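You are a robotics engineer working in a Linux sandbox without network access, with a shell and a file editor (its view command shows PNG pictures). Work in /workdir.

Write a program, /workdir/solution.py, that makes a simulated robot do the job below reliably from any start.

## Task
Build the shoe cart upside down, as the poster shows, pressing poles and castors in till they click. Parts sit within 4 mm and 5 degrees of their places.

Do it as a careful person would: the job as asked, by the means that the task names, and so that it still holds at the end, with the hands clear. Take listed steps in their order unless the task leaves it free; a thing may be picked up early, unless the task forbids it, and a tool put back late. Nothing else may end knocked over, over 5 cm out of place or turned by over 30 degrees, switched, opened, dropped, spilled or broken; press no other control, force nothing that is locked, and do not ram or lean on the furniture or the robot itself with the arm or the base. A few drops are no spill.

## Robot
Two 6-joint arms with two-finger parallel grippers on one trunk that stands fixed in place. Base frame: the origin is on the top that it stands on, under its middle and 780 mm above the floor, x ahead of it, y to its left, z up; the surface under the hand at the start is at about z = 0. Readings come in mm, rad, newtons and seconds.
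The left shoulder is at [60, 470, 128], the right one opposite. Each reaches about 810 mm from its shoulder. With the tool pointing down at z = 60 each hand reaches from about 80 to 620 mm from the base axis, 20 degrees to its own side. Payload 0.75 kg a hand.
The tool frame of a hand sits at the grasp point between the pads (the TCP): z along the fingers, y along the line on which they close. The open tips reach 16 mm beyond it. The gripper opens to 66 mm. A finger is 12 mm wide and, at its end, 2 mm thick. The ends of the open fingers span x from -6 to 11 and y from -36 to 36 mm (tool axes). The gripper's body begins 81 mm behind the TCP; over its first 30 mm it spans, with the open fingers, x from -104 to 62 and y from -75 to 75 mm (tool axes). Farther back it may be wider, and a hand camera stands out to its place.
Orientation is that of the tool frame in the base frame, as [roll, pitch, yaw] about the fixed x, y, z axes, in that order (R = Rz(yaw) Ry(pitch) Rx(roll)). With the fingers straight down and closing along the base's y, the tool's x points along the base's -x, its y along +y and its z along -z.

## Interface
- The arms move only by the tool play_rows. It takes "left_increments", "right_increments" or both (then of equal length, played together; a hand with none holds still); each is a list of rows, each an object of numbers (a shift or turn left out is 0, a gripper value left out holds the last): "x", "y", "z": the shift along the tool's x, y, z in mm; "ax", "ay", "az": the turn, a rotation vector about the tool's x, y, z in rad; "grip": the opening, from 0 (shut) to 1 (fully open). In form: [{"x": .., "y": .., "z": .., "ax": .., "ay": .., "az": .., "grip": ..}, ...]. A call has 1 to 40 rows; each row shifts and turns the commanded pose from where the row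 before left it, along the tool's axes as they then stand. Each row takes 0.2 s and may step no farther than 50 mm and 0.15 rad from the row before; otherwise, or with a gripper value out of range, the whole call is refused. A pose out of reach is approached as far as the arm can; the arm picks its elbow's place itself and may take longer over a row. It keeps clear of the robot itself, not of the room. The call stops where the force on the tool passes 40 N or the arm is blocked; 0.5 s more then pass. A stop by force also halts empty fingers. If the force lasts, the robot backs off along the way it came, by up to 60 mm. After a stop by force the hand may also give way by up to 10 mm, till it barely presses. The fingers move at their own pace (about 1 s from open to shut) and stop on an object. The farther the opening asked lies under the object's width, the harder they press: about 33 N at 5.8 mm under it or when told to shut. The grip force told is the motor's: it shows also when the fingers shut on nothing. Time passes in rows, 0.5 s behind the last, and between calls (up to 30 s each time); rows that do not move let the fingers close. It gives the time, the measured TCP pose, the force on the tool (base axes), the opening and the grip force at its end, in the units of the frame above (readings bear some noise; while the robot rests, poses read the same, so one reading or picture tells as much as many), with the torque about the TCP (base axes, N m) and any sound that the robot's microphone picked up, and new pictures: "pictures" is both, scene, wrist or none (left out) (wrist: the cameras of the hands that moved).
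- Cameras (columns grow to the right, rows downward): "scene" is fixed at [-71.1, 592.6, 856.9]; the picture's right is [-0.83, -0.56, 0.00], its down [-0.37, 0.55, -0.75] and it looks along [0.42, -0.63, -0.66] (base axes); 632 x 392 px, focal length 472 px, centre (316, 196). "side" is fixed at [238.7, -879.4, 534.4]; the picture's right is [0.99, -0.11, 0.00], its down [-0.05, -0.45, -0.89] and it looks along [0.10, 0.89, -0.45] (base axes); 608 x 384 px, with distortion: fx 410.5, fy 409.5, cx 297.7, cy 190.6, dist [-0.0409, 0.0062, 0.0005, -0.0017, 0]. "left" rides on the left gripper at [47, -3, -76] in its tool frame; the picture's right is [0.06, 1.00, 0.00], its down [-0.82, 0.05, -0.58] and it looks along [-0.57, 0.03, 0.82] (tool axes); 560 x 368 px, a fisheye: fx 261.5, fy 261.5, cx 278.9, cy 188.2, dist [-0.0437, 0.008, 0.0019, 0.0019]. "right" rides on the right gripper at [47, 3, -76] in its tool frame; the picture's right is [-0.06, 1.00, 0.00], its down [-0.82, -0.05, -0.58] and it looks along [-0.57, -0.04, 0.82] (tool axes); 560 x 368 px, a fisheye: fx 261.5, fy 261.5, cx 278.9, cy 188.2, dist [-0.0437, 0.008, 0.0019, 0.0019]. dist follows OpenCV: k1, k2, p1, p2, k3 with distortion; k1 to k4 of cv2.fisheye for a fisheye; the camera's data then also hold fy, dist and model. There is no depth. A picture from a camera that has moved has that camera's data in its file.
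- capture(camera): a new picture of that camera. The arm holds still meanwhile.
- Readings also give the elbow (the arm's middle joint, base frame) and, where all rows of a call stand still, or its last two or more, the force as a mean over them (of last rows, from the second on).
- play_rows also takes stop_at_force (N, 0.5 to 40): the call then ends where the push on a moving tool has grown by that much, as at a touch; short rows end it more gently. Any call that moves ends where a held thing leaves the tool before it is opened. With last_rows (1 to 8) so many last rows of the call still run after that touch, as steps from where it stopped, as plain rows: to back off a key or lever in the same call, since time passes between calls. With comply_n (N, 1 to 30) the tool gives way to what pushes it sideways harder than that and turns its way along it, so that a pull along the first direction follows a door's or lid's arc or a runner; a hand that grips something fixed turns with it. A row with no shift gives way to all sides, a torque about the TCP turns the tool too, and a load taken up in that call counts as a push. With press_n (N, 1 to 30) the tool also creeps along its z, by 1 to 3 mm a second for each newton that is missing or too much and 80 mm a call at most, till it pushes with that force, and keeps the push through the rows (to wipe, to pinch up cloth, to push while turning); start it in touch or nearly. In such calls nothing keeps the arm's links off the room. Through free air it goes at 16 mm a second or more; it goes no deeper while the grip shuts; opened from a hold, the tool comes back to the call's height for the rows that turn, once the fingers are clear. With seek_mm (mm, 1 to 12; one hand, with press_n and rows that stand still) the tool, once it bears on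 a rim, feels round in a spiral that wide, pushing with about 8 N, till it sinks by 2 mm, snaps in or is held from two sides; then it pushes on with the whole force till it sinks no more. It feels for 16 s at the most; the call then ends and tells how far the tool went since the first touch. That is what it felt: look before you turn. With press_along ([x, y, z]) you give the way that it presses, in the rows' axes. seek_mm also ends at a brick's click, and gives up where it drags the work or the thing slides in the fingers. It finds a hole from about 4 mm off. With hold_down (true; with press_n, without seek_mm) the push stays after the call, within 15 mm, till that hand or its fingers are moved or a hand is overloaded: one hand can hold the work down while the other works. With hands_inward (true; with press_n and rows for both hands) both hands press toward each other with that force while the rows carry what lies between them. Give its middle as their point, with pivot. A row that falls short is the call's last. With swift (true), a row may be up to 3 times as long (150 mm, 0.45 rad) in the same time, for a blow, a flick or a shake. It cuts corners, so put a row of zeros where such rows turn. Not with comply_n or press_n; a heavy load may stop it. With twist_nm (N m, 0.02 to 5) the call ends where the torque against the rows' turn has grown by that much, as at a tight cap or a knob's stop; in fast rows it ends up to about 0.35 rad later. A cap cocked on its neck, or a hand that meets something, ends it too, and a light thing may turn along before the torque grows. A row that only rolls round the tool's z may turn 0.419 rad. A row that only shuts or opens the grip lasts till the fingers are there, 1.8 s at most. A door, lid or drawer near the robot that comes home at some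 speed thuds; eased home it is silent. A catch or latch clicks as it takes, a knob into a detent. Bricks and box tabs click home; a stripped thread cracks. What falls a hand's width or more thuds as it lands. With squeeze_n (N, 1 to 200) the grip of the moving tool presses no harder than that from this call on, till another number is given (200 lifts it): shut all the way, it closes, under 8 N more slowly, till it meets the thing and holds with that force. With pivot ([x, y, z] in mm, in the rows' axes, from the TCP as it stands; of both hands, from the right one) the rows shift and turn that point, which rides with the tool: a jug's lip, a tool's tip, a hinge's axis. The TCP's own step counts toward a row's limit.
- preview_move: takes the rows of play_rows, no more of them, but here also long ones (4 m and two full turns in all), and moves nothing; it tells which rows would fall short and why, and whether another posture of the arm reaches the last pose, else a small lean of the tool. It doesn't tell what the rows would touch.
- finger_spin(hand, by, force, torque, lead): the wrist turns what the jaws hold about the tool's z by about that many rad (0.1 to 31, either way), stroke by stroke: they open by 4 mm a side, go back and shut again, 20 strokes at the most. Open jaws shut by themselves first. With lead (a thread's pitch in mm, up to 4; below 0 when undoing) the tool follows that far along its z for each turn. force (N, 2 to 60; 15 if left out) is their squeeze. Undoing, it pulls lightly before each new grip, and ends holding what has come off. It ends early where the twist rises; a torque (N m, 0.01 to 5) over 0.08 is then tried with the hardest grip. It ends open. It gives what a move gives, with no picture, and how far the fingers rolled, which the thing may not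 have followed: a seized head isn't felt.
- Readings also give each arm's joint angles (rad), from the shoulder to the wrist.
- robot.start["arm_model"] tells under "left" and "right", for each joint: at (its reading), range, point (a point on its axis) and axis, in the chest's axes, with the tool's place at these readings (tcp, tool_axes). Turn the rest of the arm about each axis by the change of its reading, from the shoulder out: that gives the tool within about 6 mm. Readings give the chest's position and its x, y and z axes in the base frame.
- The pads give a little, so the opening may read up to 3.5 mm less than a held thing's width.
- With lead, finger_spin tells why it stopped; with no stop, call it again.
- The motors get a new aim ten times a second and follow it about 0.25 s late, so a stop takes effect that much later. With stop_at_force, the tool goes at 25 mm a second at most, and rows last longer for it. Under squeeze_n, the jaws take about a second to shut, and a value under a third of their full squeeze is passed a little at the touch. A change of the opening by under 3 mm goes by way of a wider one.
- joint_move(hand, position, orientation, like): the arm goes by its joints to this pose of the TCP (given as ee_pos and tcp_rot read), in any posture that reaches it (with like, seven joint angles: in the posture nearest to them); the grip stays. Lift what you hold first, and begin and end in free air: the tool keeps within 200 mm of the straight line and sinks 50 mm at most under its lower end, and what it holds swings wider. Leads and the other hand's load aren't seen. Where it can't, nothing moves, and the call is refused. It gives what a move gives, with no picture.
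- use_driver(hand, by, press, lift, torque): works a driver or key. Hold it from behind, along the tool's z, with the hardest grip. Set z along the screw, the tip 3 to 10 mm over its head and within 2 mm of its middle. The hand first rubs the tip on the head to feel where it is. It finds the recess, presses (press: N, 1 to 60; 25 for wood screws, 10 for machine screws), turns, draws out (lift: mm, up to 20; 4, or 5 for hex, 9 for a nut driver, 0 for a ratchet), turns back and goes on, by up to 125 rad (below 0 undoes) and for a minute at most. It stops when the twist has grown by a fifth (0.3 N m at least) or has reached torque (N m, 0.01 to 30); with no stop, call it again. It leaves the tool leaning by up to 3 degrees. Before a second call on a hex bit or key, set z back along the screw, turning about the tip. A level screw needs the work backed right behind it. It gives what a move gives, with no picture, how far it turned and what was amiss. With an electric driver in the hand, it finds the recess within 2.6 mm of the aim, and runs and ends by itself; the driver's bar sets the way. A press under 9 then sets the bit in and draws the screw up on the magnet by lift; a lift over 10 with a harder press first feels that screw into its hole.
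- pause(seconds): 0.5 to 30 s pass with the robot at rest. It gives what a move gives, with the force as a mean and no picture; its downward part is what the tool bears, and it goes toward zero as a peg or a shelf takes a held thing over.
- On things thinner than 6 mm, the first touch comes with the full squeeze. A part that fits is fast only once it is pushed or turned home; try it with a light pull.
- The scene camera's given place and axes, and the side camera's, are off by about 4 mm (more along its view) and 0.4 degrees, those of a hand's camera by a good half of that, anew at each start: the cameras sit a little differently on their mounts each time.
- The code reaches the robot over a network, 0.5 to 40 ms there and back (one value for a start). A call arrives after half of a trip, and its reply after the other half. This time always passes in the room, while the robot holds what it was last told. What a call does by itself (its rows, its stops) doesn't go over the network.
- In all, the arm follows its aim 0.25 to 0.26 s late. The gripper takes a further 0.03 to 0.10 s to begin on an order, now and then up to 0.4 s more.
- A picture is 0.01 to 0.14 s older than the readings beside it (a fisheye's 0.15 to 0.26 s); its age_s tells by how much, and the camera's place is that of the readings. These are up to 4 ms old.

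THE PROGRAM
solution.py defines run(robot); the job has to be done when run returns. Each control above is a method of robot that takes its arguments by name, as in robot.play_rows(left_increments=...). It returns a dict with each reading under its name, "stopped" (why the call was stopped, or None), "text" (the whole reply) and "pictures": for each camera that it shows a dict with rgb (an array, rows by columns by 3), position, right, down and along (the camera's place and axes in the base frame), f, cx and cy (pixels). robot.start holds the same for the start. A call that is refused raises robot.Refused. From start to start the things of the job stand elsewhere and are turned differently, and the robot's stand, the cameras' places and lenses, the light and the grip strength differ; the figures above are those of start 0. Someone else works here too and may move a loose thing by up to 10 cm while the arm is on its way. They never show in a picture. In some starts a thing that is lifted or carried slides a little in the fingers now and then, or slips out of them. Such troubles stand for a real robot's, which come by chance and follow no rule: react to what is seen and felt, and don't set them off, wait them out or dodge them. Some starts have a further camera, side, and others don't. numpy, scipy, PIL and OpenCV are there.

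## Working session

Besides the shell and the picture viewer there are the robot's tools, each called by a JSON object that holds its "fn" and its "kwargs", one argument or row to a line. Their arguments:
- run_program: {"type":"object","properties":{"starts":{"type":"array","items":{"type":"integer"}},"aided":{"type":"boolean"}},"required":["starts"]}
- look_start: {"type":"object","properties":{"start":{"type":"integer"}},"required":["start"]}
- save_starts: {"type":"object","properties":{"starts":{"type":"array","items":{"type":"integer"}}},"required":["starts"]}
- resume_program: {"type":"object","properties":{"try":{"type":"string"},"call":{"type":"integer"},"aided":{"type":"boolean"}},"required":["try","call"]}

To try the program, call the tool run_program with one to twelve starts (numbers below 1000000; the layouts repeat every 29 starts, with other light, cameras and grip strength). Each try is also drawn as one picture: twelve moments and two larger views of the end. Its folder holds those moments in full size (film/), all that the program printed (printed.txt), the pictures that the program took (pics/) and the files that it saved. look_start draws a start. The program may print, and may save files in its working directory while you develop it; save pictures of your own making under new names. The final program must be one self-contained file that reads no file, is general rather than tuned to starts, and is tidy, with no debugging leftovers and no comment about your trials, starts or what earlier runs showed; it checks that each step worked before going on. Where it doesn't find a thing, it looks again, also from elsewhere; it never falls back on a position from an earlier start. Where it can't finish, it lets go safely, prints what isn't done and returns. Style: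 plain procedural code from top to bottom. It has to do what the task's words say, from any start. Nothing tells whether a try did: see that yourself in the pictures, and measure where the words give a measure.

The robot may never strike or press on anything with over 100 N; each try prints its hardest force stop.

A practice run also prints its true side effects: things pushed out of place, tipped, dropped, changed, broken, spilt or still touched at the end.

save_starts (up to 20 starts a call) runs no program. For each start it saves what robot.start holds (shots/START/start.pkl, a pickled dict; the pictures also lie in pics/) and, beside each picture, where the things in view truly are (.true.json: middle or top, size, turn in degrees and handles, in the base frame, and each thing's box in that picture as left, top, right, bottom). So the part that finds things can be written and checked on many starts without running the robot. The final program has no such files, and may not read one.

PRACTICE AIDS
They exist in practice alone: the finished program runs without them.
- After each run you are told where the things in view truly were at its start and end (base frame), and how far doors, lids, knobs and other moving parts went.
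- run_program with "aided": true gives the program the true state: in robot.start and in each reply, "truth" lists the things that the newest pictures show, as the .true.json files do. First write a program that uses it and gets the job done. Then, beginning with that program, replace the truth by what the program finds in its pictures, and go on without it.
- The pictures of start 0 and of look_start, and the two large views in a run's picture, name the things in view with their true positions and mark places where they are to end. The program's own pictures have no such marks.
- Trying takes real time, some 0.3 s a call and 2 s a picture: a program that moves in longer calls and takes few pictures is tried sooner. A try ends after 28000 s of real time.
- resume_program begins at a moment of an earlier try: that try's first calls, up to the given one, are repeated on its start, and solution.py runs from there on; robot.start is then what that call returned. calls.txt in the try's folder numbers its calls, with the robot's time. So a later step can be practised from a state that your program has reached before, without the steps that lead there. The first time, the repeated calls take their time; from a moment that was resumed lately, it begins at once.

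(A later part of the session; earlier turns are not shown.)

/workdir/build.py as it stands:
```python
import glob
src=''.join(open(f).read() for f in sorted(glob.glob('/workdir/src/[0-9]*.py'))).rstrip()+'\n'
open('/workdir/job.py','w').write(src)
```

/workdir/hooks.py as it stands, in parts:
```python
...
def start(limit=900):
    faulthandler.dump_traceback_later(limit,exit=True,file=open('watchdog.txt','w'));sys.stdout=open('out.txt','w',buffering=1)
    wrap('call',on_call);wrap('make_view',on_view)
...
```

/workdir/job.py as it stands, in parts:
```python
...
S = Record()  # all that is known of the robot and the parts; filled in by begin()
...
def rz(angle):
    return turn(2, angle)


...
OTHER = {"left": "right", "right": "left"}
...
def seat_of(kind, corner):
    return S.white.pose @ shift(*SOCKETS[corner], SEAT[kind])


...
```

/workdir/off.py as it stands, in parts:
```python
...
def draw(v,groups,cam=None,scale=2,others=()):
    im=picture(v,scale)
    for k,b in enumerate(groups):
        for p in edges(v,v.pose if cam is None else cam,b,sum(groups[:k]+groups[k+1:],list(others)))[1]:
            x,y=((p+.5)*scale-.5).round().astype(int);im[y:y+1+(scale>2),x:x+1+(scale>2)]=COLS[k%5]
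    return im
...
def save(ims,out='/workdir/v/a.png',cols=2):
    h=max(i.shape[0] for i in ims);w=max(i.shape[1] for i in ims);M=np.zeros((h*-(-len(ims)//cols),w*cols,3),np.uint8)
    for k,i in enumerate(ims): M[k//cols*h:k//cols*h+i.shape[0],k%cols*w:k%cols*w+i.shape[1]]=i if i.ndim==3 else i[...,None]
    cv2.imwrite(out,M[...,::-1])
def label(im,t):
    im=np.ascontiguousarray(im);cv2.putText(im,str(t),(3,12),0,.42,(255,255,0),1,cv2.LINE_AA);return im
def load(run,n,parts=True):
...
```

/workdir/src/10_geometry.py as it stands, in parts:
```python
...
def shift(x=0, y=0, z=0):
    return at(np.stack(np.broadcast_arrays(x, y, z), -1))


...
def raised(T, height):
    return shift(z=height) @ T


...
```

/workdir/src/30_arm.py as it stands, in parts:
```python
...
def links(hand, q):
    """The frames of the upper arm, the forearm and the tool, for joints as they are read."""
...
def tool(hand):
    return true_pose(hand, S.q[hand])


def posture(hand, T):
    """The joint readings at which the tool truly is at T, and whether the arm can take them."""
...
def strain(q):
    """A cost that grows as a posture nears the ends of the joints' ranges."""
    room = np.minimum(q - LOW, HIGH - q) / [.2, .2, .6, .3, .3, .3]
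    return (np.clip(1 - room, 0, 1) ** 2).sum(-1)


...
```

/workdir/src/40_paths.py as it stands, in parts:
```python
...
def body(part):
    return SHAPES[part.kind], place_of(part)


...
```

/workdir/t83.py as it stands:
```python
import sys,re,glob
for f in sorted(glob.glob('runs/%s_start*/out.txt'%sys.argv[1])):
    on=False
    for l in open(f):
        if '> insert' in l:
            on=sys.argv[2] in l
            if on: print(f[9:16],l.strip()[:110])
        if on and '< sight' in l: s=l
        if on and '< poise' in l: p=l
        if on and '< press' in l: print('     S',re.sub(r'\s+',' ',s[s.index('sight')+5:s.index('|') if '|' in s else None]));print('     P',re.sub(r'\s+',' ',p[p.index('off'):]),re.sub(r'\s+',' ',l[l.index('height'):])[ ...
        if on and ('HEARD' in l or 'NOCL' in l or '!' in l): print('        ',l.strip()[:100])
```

```bash
cd /workdir; cat > t90.py <<'E'
from off import *
for n in (43,44,45,46,48,50,52,54,56,58,60,62,67,69,71,73):
    v=load('033_start42',n);q=S.q['right']
    up,fo,T=links('right',q)
    print(n,v.camera,q.round(3).tolist(),'elbow',fo[:3,3].round(),'wrist',(fo@shift(z=300))[:3,3].round(),'tcp',T[:3,3].round(),strain(q).round(2))
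v=load('033_start42',50)
p=[p for p in S.parts if p.was=='right'][0]
pose=inv(tool('right'))@p.pose
seat=seat_of('pole',0)
R=inv(seat)@p.pose;spin=np.arctan2(R[1,0]-R[0,1],R[0,0]+R[1,1])
for h in (0,34,54): print(h,posture('right',raised(seat@rz(spin)@inv(pose),h)))
st=pickle.load(open('shots/0/start.pkl','rb'));print(st['arm_model']['right'])
E
python t90.py; sed -n 150,190p runs/033_start42/calls.txt | tr '\n' ';'
```

```text
43 right [0.439, 0.159, 1.9, 0.076, 1.375, -2.801] elbow [ 157. -425.  415.] wrist [ 397. -312.  274.] tcp [ 338. -323.   83.] 0.25
44 right [0.441, 0.197, 1.92, 0.109, 1.322, -2.763] elbow [ 166. -420.  411.] wrist [ 398. -311.  255.] tcp [ 337. -316.   65.] 0.14
45 right [0.44, 0.175, 1.957, 0.117, 1.299, -2.765] elbow [ 161. -422.  413.] wrist [ 390. -314.  253.] tcp [ 330. -318.   63.] 0.15
46 left [1.104, 0.764, 0.978, -1.31, 0.544, -1.776] elbow [ 173. -246.  303.] wrist [306.  18. 252.] tcp [469. 119. 197.] 0.06
48 right [1.06, 0.78, 1.009, -1.335, 0.511, -1.76] elbow [ 184. -249.  299.] wrist [327.   7. 234.] tcp [491. 105. 175.] 0.1
50 right [1.072, 0.787, 0.998, -1.336, 0.539, -1.749] elbow [ 182. -246.  297.] wrist [322.  11. 234.] tcp [487. 106. 174.] 0.06
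52 right [1.088, 0.804, 0.932, -1.275, 0.579, -1.817] elbow [ 180. -242.  293.] wrist [317.  20. 244.] tcp [483. 113. 185.] 0.07
54 right [1.094, 0.74, 1.127, -1.624, 0.627, -1.484] elbow [ 173. -251.  309.] wrist [305.   4. 221.] tcp [481.  89. 180.] 0.0
56 right [1.098, 0.85, 0.871, -1.244, 0.671, -1.845] elbow [ 181. -234.  281.] wrist [316.  30. 236.] tcp [488. 109. 174.] 0.12
58 right [1.111, 0.858, 0.86, -1.274, 0.691, -1.796] elbow [ 178. -231.  279.] wrist [310.  35. 235.] tcp [484. 112. 176.] 0.13
60 right [1.111, 0.88, 0.834, -1.284, 0.706, -1.789] elbow [ 180. -228.  273.] wrist [311.  38. 230.] tcp [487. 113. 172.] 0.17
62 right [1.118, 0.775, 1.082, -1.577, 0.76, -1.473] elbow [ 171. -243.  300.] wrist [297.  16. 215.] tcp [481.  81. 175.] 0.0
67 right [1.088, 0.85, 0.878, -1.26, 0.624, -1.829] elbow [ 183. -235.  281.] wrist [320.  27. 234.] tcp [490. 113. 174.] 0.11
69 right [1.098, 0.852, 0.85, -1.219, 0.663, -1.866] elbow [ 181. -234.  280.] wrist [316.  31. 241.] tcp [487. 113. 178.] 0.15
71 right [1.1, 0.859, 0.808, -1.106, 0.708, -1.964] elbow [ 181. -233.  278.] wrist [316.  34. 250.] tcp [485. 111. 177.] 0.21
73 right [1.099, 0.754, 1.068, -1.431, 0.706, -1.62] elbow [ 173. -248.  306.] wrist [305.  11. 231.] tcp [485.  79. 176.] 0.0
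0 (array([ 1.07,  0.88,  0.9 , -1.28,  0.53, -1.76]), np.True_)
34 (array([ 1.07,  0.85,  0.84, -1.15,  0.56, -1.92]), np.True_)
54 (array([ 1.07,  0.84,  0.79, -1.07,  0.59, -2.01]), np.True_)
{'at': [0.10716, -0.25237, 0.0, 1.52385, -0.00349, 1.87745, 0.10594], 'range': [[-3.05433, 3.05433], [-1.81514, 1.22173], [0.0, 0.0], [0.03491, 3.10669], [-3.05433, 3.05433], [-1.8326, 2.19911], [-3.05433, 3.05433]], 'point': [[60.0, -470.0, -48.0], [60.0, -470.0, 0.0], [60.0, -470.0, 0.0], [42.8, -471.8, 305.4], [232.8, -451.4, 364.4], [327.8, -441.2, 393.9], [327.1, -441.6, 289.1]], 'axis': [[0.0, 0.0, 1.0], [-0.107, 0.9943, 0.0], [0.0, 0.0, 0.0], [-0.107, 0.9943, 0.0], [0.95, 0.1023, 0.2949], [-0.106, 0.9944, -0.0034], [-0.0069, -0.0042, -1.0]], 'slides': [False, False, False, False, False, False, False], 'tcp': [326.5, -442.0, 194.1], 'tool_axes': [[-1.0, 0.0006, 0.0061], [0.0006, 1.0, -0.0042], [-0.0061, -0.0042, -1.0]]}
150 280.7 s play_rows;151 281.7 s pause;152 281.7 s capture;153 289.2 s play_rows;154 294.7 s play_rows;155 295.7 s pause;156 295.7 s capture;157 296.7 s pause;158 296.8 s capture;159 299.6 s play_rows;160 302.3 s play_rows;161 305.2 s play_rows;162 308.1 s play_rows;163 309.1 s pause;164 309.2 s capture;165 309.2 s capture;166 312.5 s play_rows;167 315.4 s play_rows;168 318.3 s play_rows;169 321.3 s play_rows;170 322.4 s pause;171 322.4 s capture;172 322.4 s capture;173 325.6 s play_rows;174 328.6 s play_rows;175 331.5 s play_rows;176 334.4 s play_rows;177 335.4 s pause;178 335.4 s capture;179 335.5 s capture;180 338.7 s play_rows;181 341.6 s play_rows;182 344.5 s play_rows;183 347.4 s play_rows;184 348.8 s play_rows;185 349.7 s play_rows;186 351.2 s play_rows;187 352.7 s play_rows;188 354.9 s play_rows;189 356.2 s play_rows;190 357.2 s pause;
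```

```bash
cd /workdir; grep -rhoiE ".{0,100}(short|commanded).{0,140}" runs/*/out.txt runs/*/printed.txt 2>/dev/null | sed -E 's/[0-9]+(\.[0-9]+)?/N/g' | sort | uniq -c | sort -rn | head -20; echo; grep -rh STOPPED runs/03*/out.txt | sed -E 's/\[[^]]*\]//; s/[0-9]+(\.[0-9]+)?/N/g' | sort | uniq -c | sort -rn | head
```

```text
     32 t hand): the force on the tool passed its limit at N N (the readings are from after the stop); the commanded pose is now the measured one
      2 [N] stopped stopped in row N (left hand): the held thing left the tool; the commanded pose is now the measured one
      1 ying again: the right arm stopped: stopped in row N (right hand): the held thing left the tool; the commanded pose is now the measured one
      1 t_blue_shelf the left arm stopped: stopped in row N (left hand): the held thing left the tool; the commanded pose is now the measured one
      1 rying again: the left arm stopped: stopped in row N (left hand): the held thing left the tool; the commanded pose is now the measured one
      1 [N Ns]   STOPPED stopped in row N (right hand): the held thing left the tool; the commanded pose is now the measured one
      1 [N Ns]   STOPPED stopped in row N (left hand): the held thing left the tool; the commanded pose is now the measured one
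      1 [N Ns]    STOPPED stopped in row N (right hand): the held thing left the tool; the commanded pose is now the measured one
      1 N] | stopped in row N (right hand): the force on the tool changed by as much as was asked; the commanded pose now lies on the row's line, as far along as the tool got
      1  stopped stopped in row N (right hand): the force on the tool changed by as much as was asked; the commanded pose now lies on the row's line, as far along as the tool got
      1  move_by_rim the left arm stopped: stopped in row N (left hand): the held thing left the tool; the commanded pose is now the measured one
      1  ! put_down the right arm stopped: stopped in row N (right hand): the held thing left the tool; the commanded pose is now the measured one
      1  ! fit_next the right arm stopped: stopped in row N (right hand): the held thing left the tool; the commanded pose is now the measured one

      4    STOPPED stopped in row N (right hand): the force on the tool passed its limit at N N (the readings are from after the stop); the commanded pose is now the measured one
      2     STOPPED stopped in row N (right hand): the force on the tool passed its limit at N N (the readings are from after the stop); the commanded pose is now the measured one
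      1    STOPPED stopped in row N (right hand): the held thing left the tool; the commanded pose is now the measured one
      1     STOPPED stopped in row N (left hand): the force on the tool passed its limit at N N (the readings are from after the stop); the commanded pose is now the measured one
```

```bash
cd /workdir; cat sim.py dry.py; grep -h "arrived" runs/03[23]*/out.txt | sed -E 's/.*arrived \[//; s/\]//' | python -c "
import sys,numpy as np
A=np.array([[float(x) for x in l.split()] for l in sys.stdin]);d=np.linalg.norm(A[:,:3],axis=1);a=np.linalg.norm(A[:,3:],axis=1);print(len(A),np.percentile(d,[50,90,95,99]),np.percentile(a,[50,90,95,99]))"; for f in runs/03[23]*/out.txt; do echo $f; grep -A1 -E "> (pick|take_shelf)" $f | grep locate | sed -E 's/^\[([0-9]+).*locate v[0-9]+ [0-9.]+ [0-9.]+ \[/\1 /; s/\]//' | awk '{printf "%d:%.0f/%.1f ", $1, sqrt($2*$2+$3*$3), sqrt($5*$5+$6*$6+$7*$7)}'; echo; done
```

```text
"""dev: a crude stand-in for the robot, with a renderer, to shake out the logic offline"""
import os;os.environ['OMP_NUM_THREADS']='1'
import sys,pickle,time,copy,tab,build,job
from job import *
cv2.setNumThreads(1)
def rgb_of(t): return 190*np.exp(np.linalg.solve(np.array([[1/3,1,-.5],[1/3,0,1],[1/3,-1,-.5]]).T,np.array(t,float)))-8
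def world(s,rng):
    P=[];CS=pickle.load(open('/workdir/castors.pkl','rb'));cs=[p for r,ns,p in CS]
    T=tab.things(s)
    for t in T:
        c=np.array(t['centre'],float);n=t['name'];Y=rz(t.get('yaw',0)*DEG)
        if n=='castor sleeve': k,p='sleeve',at(c)@(np.eye(4) if t['tilt']<20 or t['tilt']>160 else Y@rx(90*DEG))@shift(z=-17)
        elif n=='cart pole': k,p='pole',at(c)@Y@rx(-90*DEG)@shift(z=-154)
        elif n=='castor':
            k='castor';p=min(pickle.load(open('/workdir/layouts2.pkl','rb'))[s%29],key=lambda K:norm((K@shift(11.7,0,22))[:3,3]-c))
        elif n.endswith('cart shelf'): k,p=n.replace('cart ',''),at(c)@Y@rx(-t['tilt']*DEG*(1 if 'blue' in n else 1))@shift(z=-17)
        else: continue
        if not any(q.kind==k and norm(q.pose[:3,3]-p[:3,3])<6 for q in P): P.append(Record(kind=k,pose=p,hand=None))
    poles=np.array([p.pose@shift(z=154) for p in P if p.kind=='pole']);x,y,_=poles[:,:3,2].mean(0)
    P.append(Record(kind='rack',pose=at(np.r_[poles[:,:2,3].mean(0),28])@rz(np.arctan2(y,x)),hand=None))
    return P
class Robot:
    class Refused(Exception): pass
    def __init__(r,s,render=True,errors=1):
        r.rng=np.random.default_rng(s);st=pickle.load(open(f'/workdir/shots/{s}/start.pkl','rb'));r.st=st;r.P=world(s,r.rng);r.do_render=render
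        r.q={h:np.delete(np.array(st[h+'_joint angles'],float),2) for h in OTHER};r.cmd={h:read_pose(h,r.q[h]) for h in OTHER};r.gap={h:66. for h in OTHER}
        r.err={h:errors*.7*ERROR_SPREAD*r.rng.normal(size=18) for h in OTHER};r.back={h:r.q[h].copy() for h in OTHER}
        r.mount={h:inv(frame(Rotation.from_euler('xyz',st[h+'_tcp_rot']).as_matrix(),st[h+'_ee_pos']))@camera_pose(st['pictures'][h]) for h in OTHER}
        r.rays={};r.t=0;r.calls=0;r.pics=0;r.text='';r.want=16;r.white=[p for p in r.P if p.kind=='white shelf'][0];r.worst=99
        r.start={**st,**r.reply(),'pictures':{c:r.picture(c) for c in st['pictures']}}
    def tool(r,h): return true_pose(h,r.back[h],r.err[h])
    def place(r,p): return r.tool(p.hand)@p.pose if p.hand else p.pose
    def reply(r):
        r.calls+=1;d={'stopped':None,'text':r.text,'pictures':{},'time_s':r.t};r.text=''
        for h in OTHER: d.update({h+'_joint angles':np.insert(r.q[h],2,0).round(3).tolist(),h+'_finger_gap':r.gap[h],h+'_wrist_force':[0,0,0]})
        return d
    def ik(r,h,T):
        keep=S.errors;S.errors={h:np.zeros(18)};q=posture(h,T)[0];S.errors=keep;return q+joint_errors(q,np.zeros(18))
    def move(r,h,T):
        r.cmd[h]=T;c=r.ik(h,T);r.q[h]=np.clip(r.q[h],c-lead(h,r.q[h],1)+BACKLASH*.5,c-lead(h,r.q[h],-1)-BACKLASH*.5);r.back[h]=np.clip(r.back[h],r.q[h]-BACKLASH,r.q[h]+BACKLASH)
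        for p in r.P:
            if p.hand==h and p.kind in SEAT:
                ends=np.c_[SOCKETS,np.zeros(4)] if p.kind=='blue shelf' else np.zeros((1,3))
                e=apply(inv(r.white.pose)@r.place(p),ends if p.kind!='sleeve' else [(0,0,0),(0,0,34)]);e=e if p.kind!='sleeve' else e[e[:,2].argmin()][None]
                off=e[:,None,:2]-SOCKETS;d=norm(off,axis=2).min(1);z=e[:,2].min()-SEAT[p.kind]
                if d.max()<15 and z<ENTRY[p.kind]<=getattr(p,'z',99): print('   ENTER',p.kind,'miss',d.round(1),'z',(e[:,2]-SEAT[p.kind]).round(1))
                p.z=z
                if p.kind in CLICKING and d.max()<4 and z<1 and not getattr(p,'fast',0): p.fast=1;r.text='heard: snap'
    def check(r,h):
        loads=[p for p in r.P if p.hand==h];u,f,_=links(h,r.back[h]);T=r.tool(h)
        balls=np.vstack([balls_at(FOREARM,f),balls_at(PALM,T)]);bl=blocks_of([(SHAPES[p.kind],r.place(p)) for p in r.P if p.hand!=h])+[TABLE]+getattr(S,"furniture",[])
        c=float(clearance(balls,bl))
        if c<2 and c<r.worst: print('   CLOSE arm',h,round(c,1))
        r.worst=c
    def play_rows(r,left_increments=None,right_increments=None,**k):
        h,rows=('left',left_increments) if left_increments else ('right',right_increments);r.t+=.5
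        assert 0<len(rows)<=40
        for row in rows:
            x=np.array([row.get(a,0) for a in('x','y','z','ax','ay','az')]);r.t+=.2
            if norm(x[:3])>50 or norm(x[3:])>.15: raise r.Refused('row too long %s'%x)
            if 'grip' in row: r.grip(h,row['grip']*66);r.t+=.6
            else: r.move(h,r.cmd[h]@twist(x));r.check(h)
        return r.reply()
    def grip(r,h,gap):
        T=r.tool(h);r.gap[h]=gap
        for p in r.P:
            if p.hand==h and gap>0:
                p.pose,p.hand=r.place(p),None
                if p.kind in SEAT:
                    L=inv(r.white.pose)@p.pose
                    if p.kind=='sleeve' and L[2,2]<0: L=L@END_OVER_END
                    xy=np.zeros(2) if p.kind=='blue shelf' else SOCKETS[norm(SOCKETS-L[:2,3],axis=1).argmin()]
                    if norm(L[:2,3]-xy)<8 and abs(L[2,3]-SEAT[p.kind])<20: p.pose=r.white.pose@shift(*xy,SEAT[p.kind])@rz(np.pi if p.kind=='blue shelf' else heading(L));print('   SEATED',p.kind)
                    elif p.kind=='blue shelf': print('   shelf let go',p.pose[:3,3].round(),round(tilt_of(p.pose)/DEG));p.pose=tipped(laid_flat(p.pose),LEANING if tilt_of(p.pose)>.8 else 0)
                    else: print('   LET GO',p.kind,p.pose[:3,3].round())
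        if gap==0:
            d=[float(clearance(np.r_[apply(T,[(3,0,8)])[0],0][None],blocks_of([(SHAPES[p.kind],r.place(p))]))) if p.kind==r.want[0] else 99 for p in r.P]
            p=r.P[int(np.argmin(d))]
            if min(d)<14:
                rel=inv(T)@r.place(p);e=untwist(r.want[2].pose@rel) if 0 else (rel@shift(z=MIDDLE[p.kind]))[:3,3]-(inv(r.want[2].pose)@shift(z=MIDDLE[p.kind]))[:3,3];print('   GRASP',p.kind,'off',e.round(1))
                p.pose,p.hand=shift(y=-e[1]*(p.kind!='blue shelf'))@rel,h;r.gap[h]=r.want[1]-1
    def joint_move(r,hand,position,orientation,like): r.t+=1;r.move(hand,frame(Rotation.from_euler('xyz',orientation).as_matrix(),position));return r.reply()
    def pause(r,seconds): r.t+=seconds;return r.reply()
    def capture(r,camera): r.pics+=1;return {'stopped':None,'text':'','pictures':{camera:r.picture(camera)}}
    def picture(r,c):
        lens=dict(r.st['pictures'][c]);C=r.tool(c)@r.mount[c] if c in OTHER else camera_pose(lens)
        if not r.do_render: return lens
        H,W=lens['rgb'].shape[:2]
        if c not in r.rays:
            px=np.stack(np.meshgrid(np.arange(W),np.arange(H)),-1).reshape(-1,2).astype(float);f=np.array([lens['f'],lens.get('fy',lens['f'])]);u=(px-[lens['cx'],lens['cy']])/f
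            def ray(u):
                if lens.get('model')!='fisheye': return np.c_[u,np.ones(len(u))]
                a=norm(u,axis=1)+1e-9;return np.c_[u*(np.sin(a)/a)[:,None],np.cos(a)]
            for _ in range(6): u+=(px-project(lens,100*ray(u)))/f
            r.rays[c]=np.float32(unit(ray(u)))
        eye=C[:3,3];rays=r.rays[c]@np.float32(C[:3,:3].T);depth=np.where(rays[:,2]<-.02,-eye[2]/np.minimum(rays[:,2],-.02),1e4);col=np.where((depth<1500)[:,None],rgb_of(WOOD[0]),[140,135,125]).astype(np.float32)
        bodies=[(p.kind,SHAPES[p.kind],r.place(p)) for p in r.P]
        for h in OTHER:
            u,f,_=links(h,r.back[h]);bodies+=[('arm',finger_shape(round(r.gap[h])),r.tool(h))]+([('arm',PALM,r.tool(h)),('arm',FOREARM,f),('arm',UPPER_ARM,u)] if h!=c else [])
        light=unit(np.array([.3,.2,1.]))
        for kind,form,T in bodies:
            o=(eye-T[:3,3])@T[:3,:3]
            for n,s in enumerate(form.solids):
                m=T[:3,:3]@(s.middle-o);b=rays@np.float32(m);near=np.flatnonzero((m@m-b*b<s.radius**2)&(b>-s.radius))
                if not len(near): continue
                pl=s.planes.copy()
                if 'shelf' in kind and n: pl[pl[:,2]>.9,3]-=1.5
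                loc=rays[near]@np.float32(T[:3,:3]);sl=loc@np.float32(pl[:,:3].T)+1e-9;d=np.float32(-(pl[:,:3]@o+pl[:,3]))/sl
                en=np.where(sl<0,d,-1e9);k=en.argmax(1);en=en[np.arange(len(k)),k];hit=(en>0)&(en<np.where(sl>0,d,1e9).min(1))&(en<depth[near])
                i=near[hit];depth[i]=en[hit];N=pl[k[hit],:3];X=o+loc[hit]*en[hit,None]
                base=rgb_of(BLACK[0]) if kind=='arm' or (kind=='pole' and n==1) else rgb_of(form.colour[0])*(.8 if kind=='rack' else 1.12)
                sh=.78+.22*(N@T[:3,:3].T@light)
                if 'shelf' in kind and n: sh=np.where((N[:,2]>.9)&(norm(X[:,:2]-SOCKETS[n-1],axis=1)<(8.3 if 'white' in kind else 6.4)),.55,sh*.95)
                if kind=='sleeve': sh=np.where((abs(N[:,2])>.9)&(norm(X[:,:2],axis=1)<6),.4,sh)
                col[i]=base*sh[:,None]
        im=blur(col.reshape(H,W,3),.6)+r.rng.normal(size=(H,W,1)).astype(np.float32)*1.5
        lens['rgb']=im.clip(0,255).astype(np.uint8)
        if c in OTHER:
            R=read_pose(c,r.q[c])@r.mount[c];lens.update(position=R[:3,3],right=R[:3,0],down=R[:3,1],along=R[:3,2])
        return lens
def attach(robot):
    g=job.grasp
    def grasp(hand,part,grip): robot.want=(part.kind,grip.width,grip);return g(hand,part,grip)
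    job.grasp=grasp
def known(robot):
    """skip the finding: the program is told the truth"""
    def prepare():
        S.errors=dict(robot.err);S.mount=dict(robot.mount);S.parts=[];S.white_tint={h:np.array([np.log(190),0,0]) for h in list(OTHER)+['scene','side']};S.margin=18;S.clutter_height=45
        for p in robot.P:
            n=new_part(p.kind,p.pose.copy());n.inspected=True
            if p.kind=='white shelf': S.white=n
            if p.kind=='blue shelf': S.blue=n
        corner=shift(740,S.white.pose[1,3]);S.furniture,S.clutter=([moved(corner,b) for b in bl] for bl in (FURNITURE,SIDE_CLUTTER))
        for h in OTHER: rest(h)
    job.prepare=prepare
def blind(robot):
    """no pictures at all: every fit finds what is expected"""
    def same(views,things,*a,**k):
        things=things if isinstance(things,list) else [things]+list(a[0] if a else [])
        return Record(cameras=np.array([v.pose for v in views]),poses=np.array([t.pose for t in things]),places=[t.pose@t.bodies[0][1] for t in things],scores=np.ones(len(things)),tally=np.full((len(views),len(things),2),99.),covariance=np.eye(60))
    job.note_room=lambda *a:vars(S).update(furniture=[],clutter=[]);job.guess_white=lambda v:None;job.search=job.fit=same;job.measure_mount=lambda h:None;job.is_seen=lambda *a:True
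    job.make_view=lambda c,p,**k:Record(camera=c,pose=tool(c)@S.mount[c] if c in OTHER else np.eye(4),spread=np.ones(6),lens=None)
    job.sight=lambda part,corner,*v:seat_of(part.kind,corner);job.inspect=lambda p:Record(places=[p.pose],merit=1,lead=1)
    def survey(kinds,near=None):
        for p in robot.P:
            if p.kind in kinds and not p.hand and p.pose[2,3]<200 and not getattr(p,'fast',0) and not any(q.kind==p.kind and norm(middle_of(q)-(p.pose@shift(z=MIDDLE[p.kind]))[:3,3])<12 for q in S.parts): new_part(p.kind,p.pose.copy())
    job.survey=survey
"""dry.py mode starts...: mode blind | known | full"""
import sys,sim
from hooks import *
import hooks
mode=sys.argv[1];s=int(sys.argv[2])
robot=sim.Robot(s,render=mode!='blind');sim.attach(robot)
faulthandler.dump_traceback_later(1500,exit=True)
os.makedirs('dry/%s%d'%(mode,s),exist_ok=True);os.chdir('dry/%s%d'%(mode,s));sys.stdout=open('out.txt','w',buffering=1)
if mode!='full': sim.known(robot)
if mode=='blind': sim.blind(robot)
else: wrap('make_view',on_view)
wrap('call',on_call);traces(mode!='blind')
if len(sys.argv)>3: job.fit_blue_shelf=lambda:1/0
guarded(lambda:job.run(robot))
print('TOTAL sim %d s, %d calls, %d pictures, cpu %d'%(robot.t,robot.calls,robot.pics,time.process_time()))
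import resource;print('RSS',resource.getrusage(0).ru_maxrss//1000)
223 [1.70293864 3.71052553 5.06021582 7.6499781 ] [0.31622777 0.51961524 0.63952673 1.13628131]
runs/032_start30/out.txt
109:8/0.5 157:6/0.2 197:7/0.3 239:2/0.5 281:2/0.9 296:5/0.7 341:3/9.2 405:4/1.8 454:5/1.0 496:3/3.7 532:4/0.7 593:2/3.3 628:3/4.1 688:3/4.1 
runs/032_start32/out.txt
94:6/1.9 132:5/0.5 181:7/1.5 225:8/0.7 267:5/0.8 307:3/1.0 321:4/0.2 379:4/2.8 416:1/1.1 452:5/2.3 495:4/3.8 533:3/4.0 642:3/2.2 720:1/2.6 779:0/3.9 
runs/032_start33/out.txt

runs/032_start34/out.txt
106:2/0.8 169:5/0.5 214:4/0.4 249:2/0.5 290:3/1.0 306:13/0.4 357:3/8.8 413:4/3.0 445:4/1.5 484:5/1.8 521:7/2.9 562:2/2.3 601:3/1.3 695:1/3.7 780:6/3.6 840:8/2.6 
runs/032_start36/out.txt
91:6/0.2 137:4/0.3 210:6/0.4 254:3/0.2 296:5/1.0 311:7/0.3 375:4/8.8 426:1/9.7 486:5/0.3 530:2/1.9 574:7/1.3 620:5/4.3 736:5/2.7 838:2/4.2 924:7/4.0 985:4/5.2 
runs/032_start39/out.txt
97:6/0.5 143:4/0.4 187:6/0.8 238:5/0.2 279:5/0.9 293:8/0.7 340:2/2.6 381:1/1.5 423:9/0.8 470:1/3.8 510:6/5.0 572:7/7.1 617:2/2.0 660:3/0.9 
runs/032_start41/out.txt
97:4/0.7 150:1/0.5 199:1/1.0 238:3/0.5 357:3/1.4 372:8/0.7 425:7/10.7 479:4/10.2 539:10/1.0 583:6/4.3 627:4/2.2 675:2/3.9 730:6/2.4 778:8/1.4 845:3/2.6 
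runs/032_start46/out.txt
91:3/0.4 133:2/1.7 169:1/1.1 210:5/0.9 251:3/1.6 266:7/4.7 317:2/9.1 376:1/1.1 415:5/0.4 460:1/0.9 505:5/3.3 562:8/2.3 858:1/1.9 916:2/2.9 
runs/033_start37/out.txt
84:5/1.1 130:6/0.2 173:7/0.3 216:5/0.3 258:5/0.8 302:2/0.8 317:9/2.3 417:5/1.6 458:4/3.9 500:3/0.5 541:4/3.2 577:4/6.5 1463:15/0.8 
runs/033_start42/out.txt
79:3/0.1 116:5/2.9 141:12/3.9 289:10/3.2 446:3/5.3 466:2/1.2 506:4/0.8 632:9/1.7 645:2/0.7 656:4/2.0 
runs/033_start50/out.txt
104:4/1.1 122:8/4.0 160:4/1.6 240:3/0.7 322:8/1.2 357:12/1.2 401:9/0.4 417:9/0.3 464:18/1.4 500:9/3.7 541:15/3.5 582:12/1.4 620:6/1.8 682:12/4.0 772:7/11.5 831:19/4.0 
runs/033_start51/out.txt
96:6/0.9 139:9/2.2 182:9/1.2 225:6/0.6 289:4/1.3 304:1/1.3 355:3/1.4 422:6/0.5 470:6/1.3 513:7/3.3 552:11/3.5 612:5/1.5 692:3/9.5 749:1/1.7 
runs/033_start54/out.txt
94:4/1.0 122:13/1.3 182:5/0.8 226:6/1.2 266:3/1.0 309:1/1.1 327:9/1.2 345:12/2.2 396:9/6.7 438:19/7.0 482:2/1.7 527:5/2.8 568:7/1.1 624:4/5.0 670:9/5.5 725:5/3.9 
runs/033_start62/out.txt
93:2/0.5 118:3/0.4 378:2/0.3 435:5/0.5 480:6/0.1 
```

```bash
cd /workdir; sed -n '/fit_next pole/,$p' runs/033_start62/out.txt | head -70 | cut -c1-250
```

```text
[112 282s] > fit_next pole [0, 1, 2, 3]
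[112 284s]  > pick pole@[ 377. -168.   28.] tilt 89 right w15 [ -4.   0. 105.] z[1. 0. 0.] cost 0.6 wider 0.0
[118 297s]   locate v36 0.79 0.78 [ 3.4 -0.4 60.4  0.   0.1  0.4]
[121 301s]   locate v37 0.78 0.78 [-1.3 -2.2 39.3  0.1 -0.7 -0.9]
[122 303s]   arrived [ 0.2  0.4 -1.3  0.   0.2  0.2]
[122 303s]   closed in [ 0.2  0.4 -1.3  0.   0.2  0.2]
[123 304s]    shut right 14.8
[123 304s]   < grasp right 14.8 | true [385.0, -172.0, 28.0] y-90 t90 mine [ 380.4 -164.9   31. ]
[126 310s]   < look_in_hand v38 0.77 [-0.5  0.5 -0.9 -0.1 -0.6 -1. ] gap 14.8
[126 310s]  < pick gap 14.8
[126 310s]  > hand_over pole right 3.36
[131 321s]   < look_in_hand v39 0.65 [-1.5  0.6 -1.5  0.9  0.  -0.7] gap 14.7
[134 330s]   locate v40 0.71 0.7 [ 0.6 -1.1 62.4 -0.6  1.2  0.7]
[138 339s]   locate v41 0.72 0.71 [ 2.   3.8 39.2  0.1 -0.8  0.2]
[141 345s]   locate v42 0.69 0.69 [-6.5  1.3 35.1 -0.2  0.2  0.2]
[143 351s]   arrived [ 0.7 -1.4 -1.2  0.1  0.3  0. ]
[143 351s]   closed in [ 0.7 -1.4 -1.2  0.1  0.3  0. ]
[144 352s]    shut left 14.2
[144 352s]   < grasp left 14.2 | true [325.0, 18.0, 162.0] y59 t92 mine [327.   17.2 162.7]
[149 360s]   < look_in_hand v43 0.62 [ 1.6 -1.  -1.6  0.9 -1.  -0.7] gap 14.2
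[149 361s]  > insert pole left 0 w15 [  5.  -1. 143.] z[-0.9 -0.  -0.4]
[158 398s]   < sight v45 off [ 1.4  3.3 41.9] tilt [-0.6 -1.4] local [  0.2  -2.7 -12.3] doubt 0.86 sc [0.64, 0.66] | true [551.0, 204.0, 229.0] y0 t3 mine [543.7 211.5 217.6]
[160 406s]   < poise off [0.6 0.6 8. ] tilt [-0.3 -0. ]
[163 410s]   < sight v47 off [ 2.3  1.4 -2.3] tilt [-0.2  0.2] local [-1.5 -3.8 -4.9] doubt 0.4 sc [0.47, 0.59] | true [551.0, 206.0, 193.0] y0 t2 mine [544.  212.7 180.7]
[165 420s]   < poise off [0.1 0.5 9. ] tilt [-0.  -0.1]
[175 442s]   < press height -6.05 [ 0.1 -0.6] F [-1.1 -0.5 -1. ] 23.9/0 20.5/0 13.9/2 5.4/0 2.1/1 -0.2/2 -1.4/0 -3.7/1 -6.0/2 -5.7/-1
[179 457s]   < sight v49 off [-0.5  0.9 21.5] tilt [ 0.2 -0.1] local [ -1.4  -3.4 -14.2] doubt 0.62 sc [0.64, 0.65] | true [548.0, 204.0, 209.0] y0 t2 mine [542.3 211.8 195.2]
[181 470s]   < poise off [0.4 1.  8.5] tilt [ 0.1 -0.2]
[184 475s]   < sight v51 off [ 2.2 -0.9 -2.9] tilt [0.2 0.3] local [-3.9 -3.2 -2.9] doubt 0.21 sc [0.49, 0.58] | true [550.0, 206.0, 193.0] y0 t2 mine [542.7 211.4 182.2]
[185 482s]   < poise off [0.6 0.  7.7] tilt [ 0.1 -0.1]
[194 507s]   < press height -7.39 [0.4 0.2] F [-2.1 -0.1 -3. ] 23.3/2 19.6/1 11.9/1 5.1/2 2.3/0 0.1/1 -3.6/1 -7.4/2 -6.9/-3
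[198 516s]   < sight v53 off [ 1.8  0.8 22.1] tilt [-0.  -0.1] local [ -3.2  -2.6 -15.4] doubt 0.24 sc [0.61, 0.67] | true [548.0, 205.0, 210.0] y0 t2 mine [542.3 212.5 194.7]
[200 525s]   < poise off [0.  0.8 8.8] tilt [-0.1 -0.1]
[203 531s]   < sight v55 off [ 2.8 -1.6 -1.8] tilt [0.  0.6] local [-5.1 -2.2 -4.7] doubt 0.49 sc [0.5, 0.57] | true [549.0, 206.0, 193.0] y1 t2 mine [541.5 212.4 181.4]
[205 540s]   < poise off [ 0.3 -0.3  7.1] tilt [-0.1 -0.1]
[222 583s]   < press height -7.78 [ 1.2 -2.1] F [-1.5  0.  -0.8] 23.2/2 19.8/2 18.4/6 18.2/8 17.8/13 17.9/16 17.3/20 17.3/22 16.2/24 15.5/26 10.4/26 6.2/26 5.2/26 3.4/25 -1.9/25 -7.8/23 -7.8/-1
[226 593s]   < sight v57 off [ 3.1  7.8 32. ] tilt [-0.8 -2.2] local [ -4.   -4.1 -25.9] doubt 0.9 sc [0.4, 0.66] | true [546.0, 202.0, 234.0] y10 t4 mine [540.8 212.5 193.9]
[227 597s]   < poise off [-0.  -0.4  8.6] tilt [-0.1  0.1]
[230 601s]   < sight v59 off [ 0.7  0.2 -3.9] tilt [-0.2  0.1] local [ -5.2  -3.8 -13.4] doubt 0.36 sc [0.1, 0.62] | true [545.0, 205.0, 208.0] y10 t2 mine [538.8 211.5 170.6]
[231 605s]   < poise off [-0.1 -0.2  7.7] tilt [ 0.1 -0. ]
[240 622s]   < press height -8.25 [1.2 0.4] F [-0.9  0.3 -1.2] 24.1/1 19.9/1 11.7/1 3.0/0 0.3/0 -3.0/1 -5.6/1 -8.3/1 -8.3/-1
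[244 631s]   < sight v61 off [ 0.2  5.3 13.4] tilt [-0.5 -1.3] local [ -4.3  -3.1 -15.7] doubt 1.28 sc [0.21, 0.64] | true [544.0, 205.0, 227.0] y10 t2 mine [538.3 213.6 185.6]
[248 648s]   < poise off [1.7 0.7 7.3] tilt [-0.1  0.1]
[251 652s]   < sight v63 off [ 2.2 -5.6  5.2] tilt [0.1 1.7] local [ -6.4  -2.4 -11.8] doubt 0.11 sc [0.18, 0.62] | true [547.0, 205.0, 218.0] y10 t1 mine [539.8 211.3 181.3]
[252 656s]   < poise off [0.3 0.2 6.6] tilt [-0.  -0.1]
[255 661s]   < sight v65 off [-0.3 -0.1  3.9] tilt [-0.  -0.3] local [-6.4 -2.8 -8.7] doubt 0.26 sc [0.31, 0.61] | true [544.0, 204.0, 220.0] y10 t3 mine [537.  211.1 183.2]
[257 670s]   < poise off [ 0.2 -1.   8. ] tilt [-0.1 -0. ]
[267 689s]   < press height -13.38 [-0.3  1.7] F [ 0.   0.9 -1.5] 24.6/1 22.0/1 14.3/1 7.5/0 0.5/2 -1.0/1 -2.8/1 -3.5/2 -13.4/0 -13.4/-2
[271 698s]   < sight v67 off [ 1.2  8.3 29.7] tilt [ 0.4 -2.6] local [ -6.7  -3.1 -27.7] doubt 0.08 sc [0.22, 0.69] | true [544.0, 202.0, 232.0] y10 t4 mine [539.2 212.9 189.7]
[272 703s]   < poise off [ 0.2 -0.3  9.8] tilt [-0.   0.1]
[275 707s]   < sight v69 off [ 1.9 -8.  -8.8] tilt [0.1 1.6] local [-8.8 -0.5 -9. ] doubt 0.55 sc [0.3, 0.63] | true [544.0, 205.0, 209.0] y11 t1 mine [537.1 210.7 170.1]
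[277 715s]   < poise off [0.6 0.7 7.2] tilt [ 0.2 -0.1]
[280 720s]   < sight v71 off [ 1.4  4.9 12.9] tilt [ 0.2 -0.7] local [ -9.5  -2.7 -14.9] doubt 1.05 sc [0.17, 0.65] | true [543.0, 208.0, 225.0] y11 t2 mine [536.3 215.1 186. ]
[283 735s]   < poise off [ 0.1 -0.2  7.4] tilt [-0.   0.1]
[286 739s]   < sight v73 off [-0.4  1.3 14.9] tilt [0.  0.6] local [ -9.2  -5.8 -22.4] doubt 1.37 sc [0.2, 0.66] | true [541.0, 205.0, 219.0] y11 t2 mine [534.3 212.  180.4]
[287 744s]   < poise off [ 0.8 -0.3  7.5] tilt [-0.1  0.1]
[303 785s]   < press height -7.81 [ 2.5 -1.2] F [-0.1  0.7 -2.2] 23.2/0 19.3/2 11.9/1 9.1/5 9.3/8 8.5/12 8.8/16 9.0/20 7.7/24 7.6/24 3.8/24 2.9/23 -2.7/23 -5.5/25 -7.8/26 -7.8/-2
[304 789s]  ! insert the pole does not go home
[304 789s] ! fit_next the pole does not go home
trying again: the pole does not go home
[305 791s] > fit_next pole [0, 1, 2, 3]
[307 795s]  < look_in_hand v74 0.66 [ 5.3 -0.9 -1.5  0.8  1.9 -0.1] gap 14.2
[307 795s]  > insert pole left 0 w15 [  3.  -1. 147.] z[-1.  -0.  -0.3]
[314 818s]   < sight v76 off [11.6 -4.6 17.6] tilt [-0.7  0.6] local [-6.5  3.4 13.2] doubt 0.19 sc [0.4, 0.59] | true [552.0, 207.0, 279.0] y11 t2 mine [546.9 214.9 218.8]
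[317 829s]   < poise off [ 1.1 -0.   7.4] tilt [ 0.  -0.1]
[320 834s]   < sight v78 off [-0.5  3.7 23.5] tilt [ 0.  -0.4] local [-5.2  0.4 -3.2] doubt 1.36 sc [0.51, 0.35] | true [545.0, 210.0, 266.0] y11 t2 mine [538.3 217.9 208.2]
[321 838s]   < poise off [ 0.7 -0.4  7.5] tilt [-0.2  0. ]
[329 854s]   < press height -6.46 [1.2 0.8] F [-2.6  0.3 -1.4] 23.9/1 20.2/-0 12.4/1 4.3/1 0.7/1 -2.7/1 -6.5/1 -6.3/-1
[333 863s]   < sight v80 off [ 0.1  3.8 13.9] tilt [-0.2 -0.6] local [-3.4 -0.5 -8.8] doubt 0.06 sc [0.46, 0.32] | true [545.0, 206.0, 257.0] y10 t3 mine [540.1 216.3 193.1]
[334 868s]   < poise off [-0.2 -0.2  8.5] tilt [0.1 0.2]
```

```bash
cd /workdir; python t83.py 03[23] pole | grep -v "^start42\|^start62" | grep -E "^start|  S " | sed -E 's/.*(local \[[^]]*\]).*(sc .*)/\1/' | awk '/^start/{printf "\n%s: ", $1; next}{gsub(/[\[\]]/," "); printf "%s ", $NF}' | awk '{a[$1]=a[$1]" |"; for(i=2;i<=NF&&i<12;i++)a[$1]=a[$1]" "$i} END{for(k in a)print k,a[k]}' | sort
```

```text
  |
start30:  | 1.4 | 8.1 | 5.4 | 1.7 1.7
start32:  | 5.6 | 6.3 | 1.9 | 2.5 2.5
start34:  | -6.4 | 3.9 | -1.4 | 3.1 3.1
start36:  | 2.4 | -2.5 -3.8 | 3.9 | 2.9 2.9
start37:  | 0.6 | 1.5 | 0. | 5.7 5.7 5.7 5.7 6.4 0.3 -0.3 2.9 0.4 -4.5
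start39:  | 7.6 | 8.3 | 0.2 | 6.8 6.8
start41:  | 0.7 | -4.6 | 2.5 | 19.3 -12.4 | 4.7 4.7
start46:  | -2.5 | 3.3 | 1.8 | 3.7 3.7
start50:  | -14.6 -13. | 3.8 -26.3 | -0.5 | 7.5 7.5
start51:  | 4.5 | 2.1 | 13.3 | 4.1 1.5 1.5
start54:  | 1.7 | 5.1 | 0.8 | 4.7 4.7 -4.9 -2.9 -4.7 -13.4 -8.7 -22.4 -3.2 2.6
```

```bash
cd /workdir; cat > t91.py <<'E'
from off import *
import sys
ims=[]
for n in sys.argv[2:]:
    v=load(sys.argv[1],int(n));ps=[p for p in S.parts if p.was in OTHER]
    ims.append(label(draw(v,[[body(p)] for p in ps],scale=1),n+v.camera))
save(ims,cols=3)
E
python t91.py 033_start62 38 39 43 44 45 46 47 56 58 74 75 77
```

```text
(no output)
```

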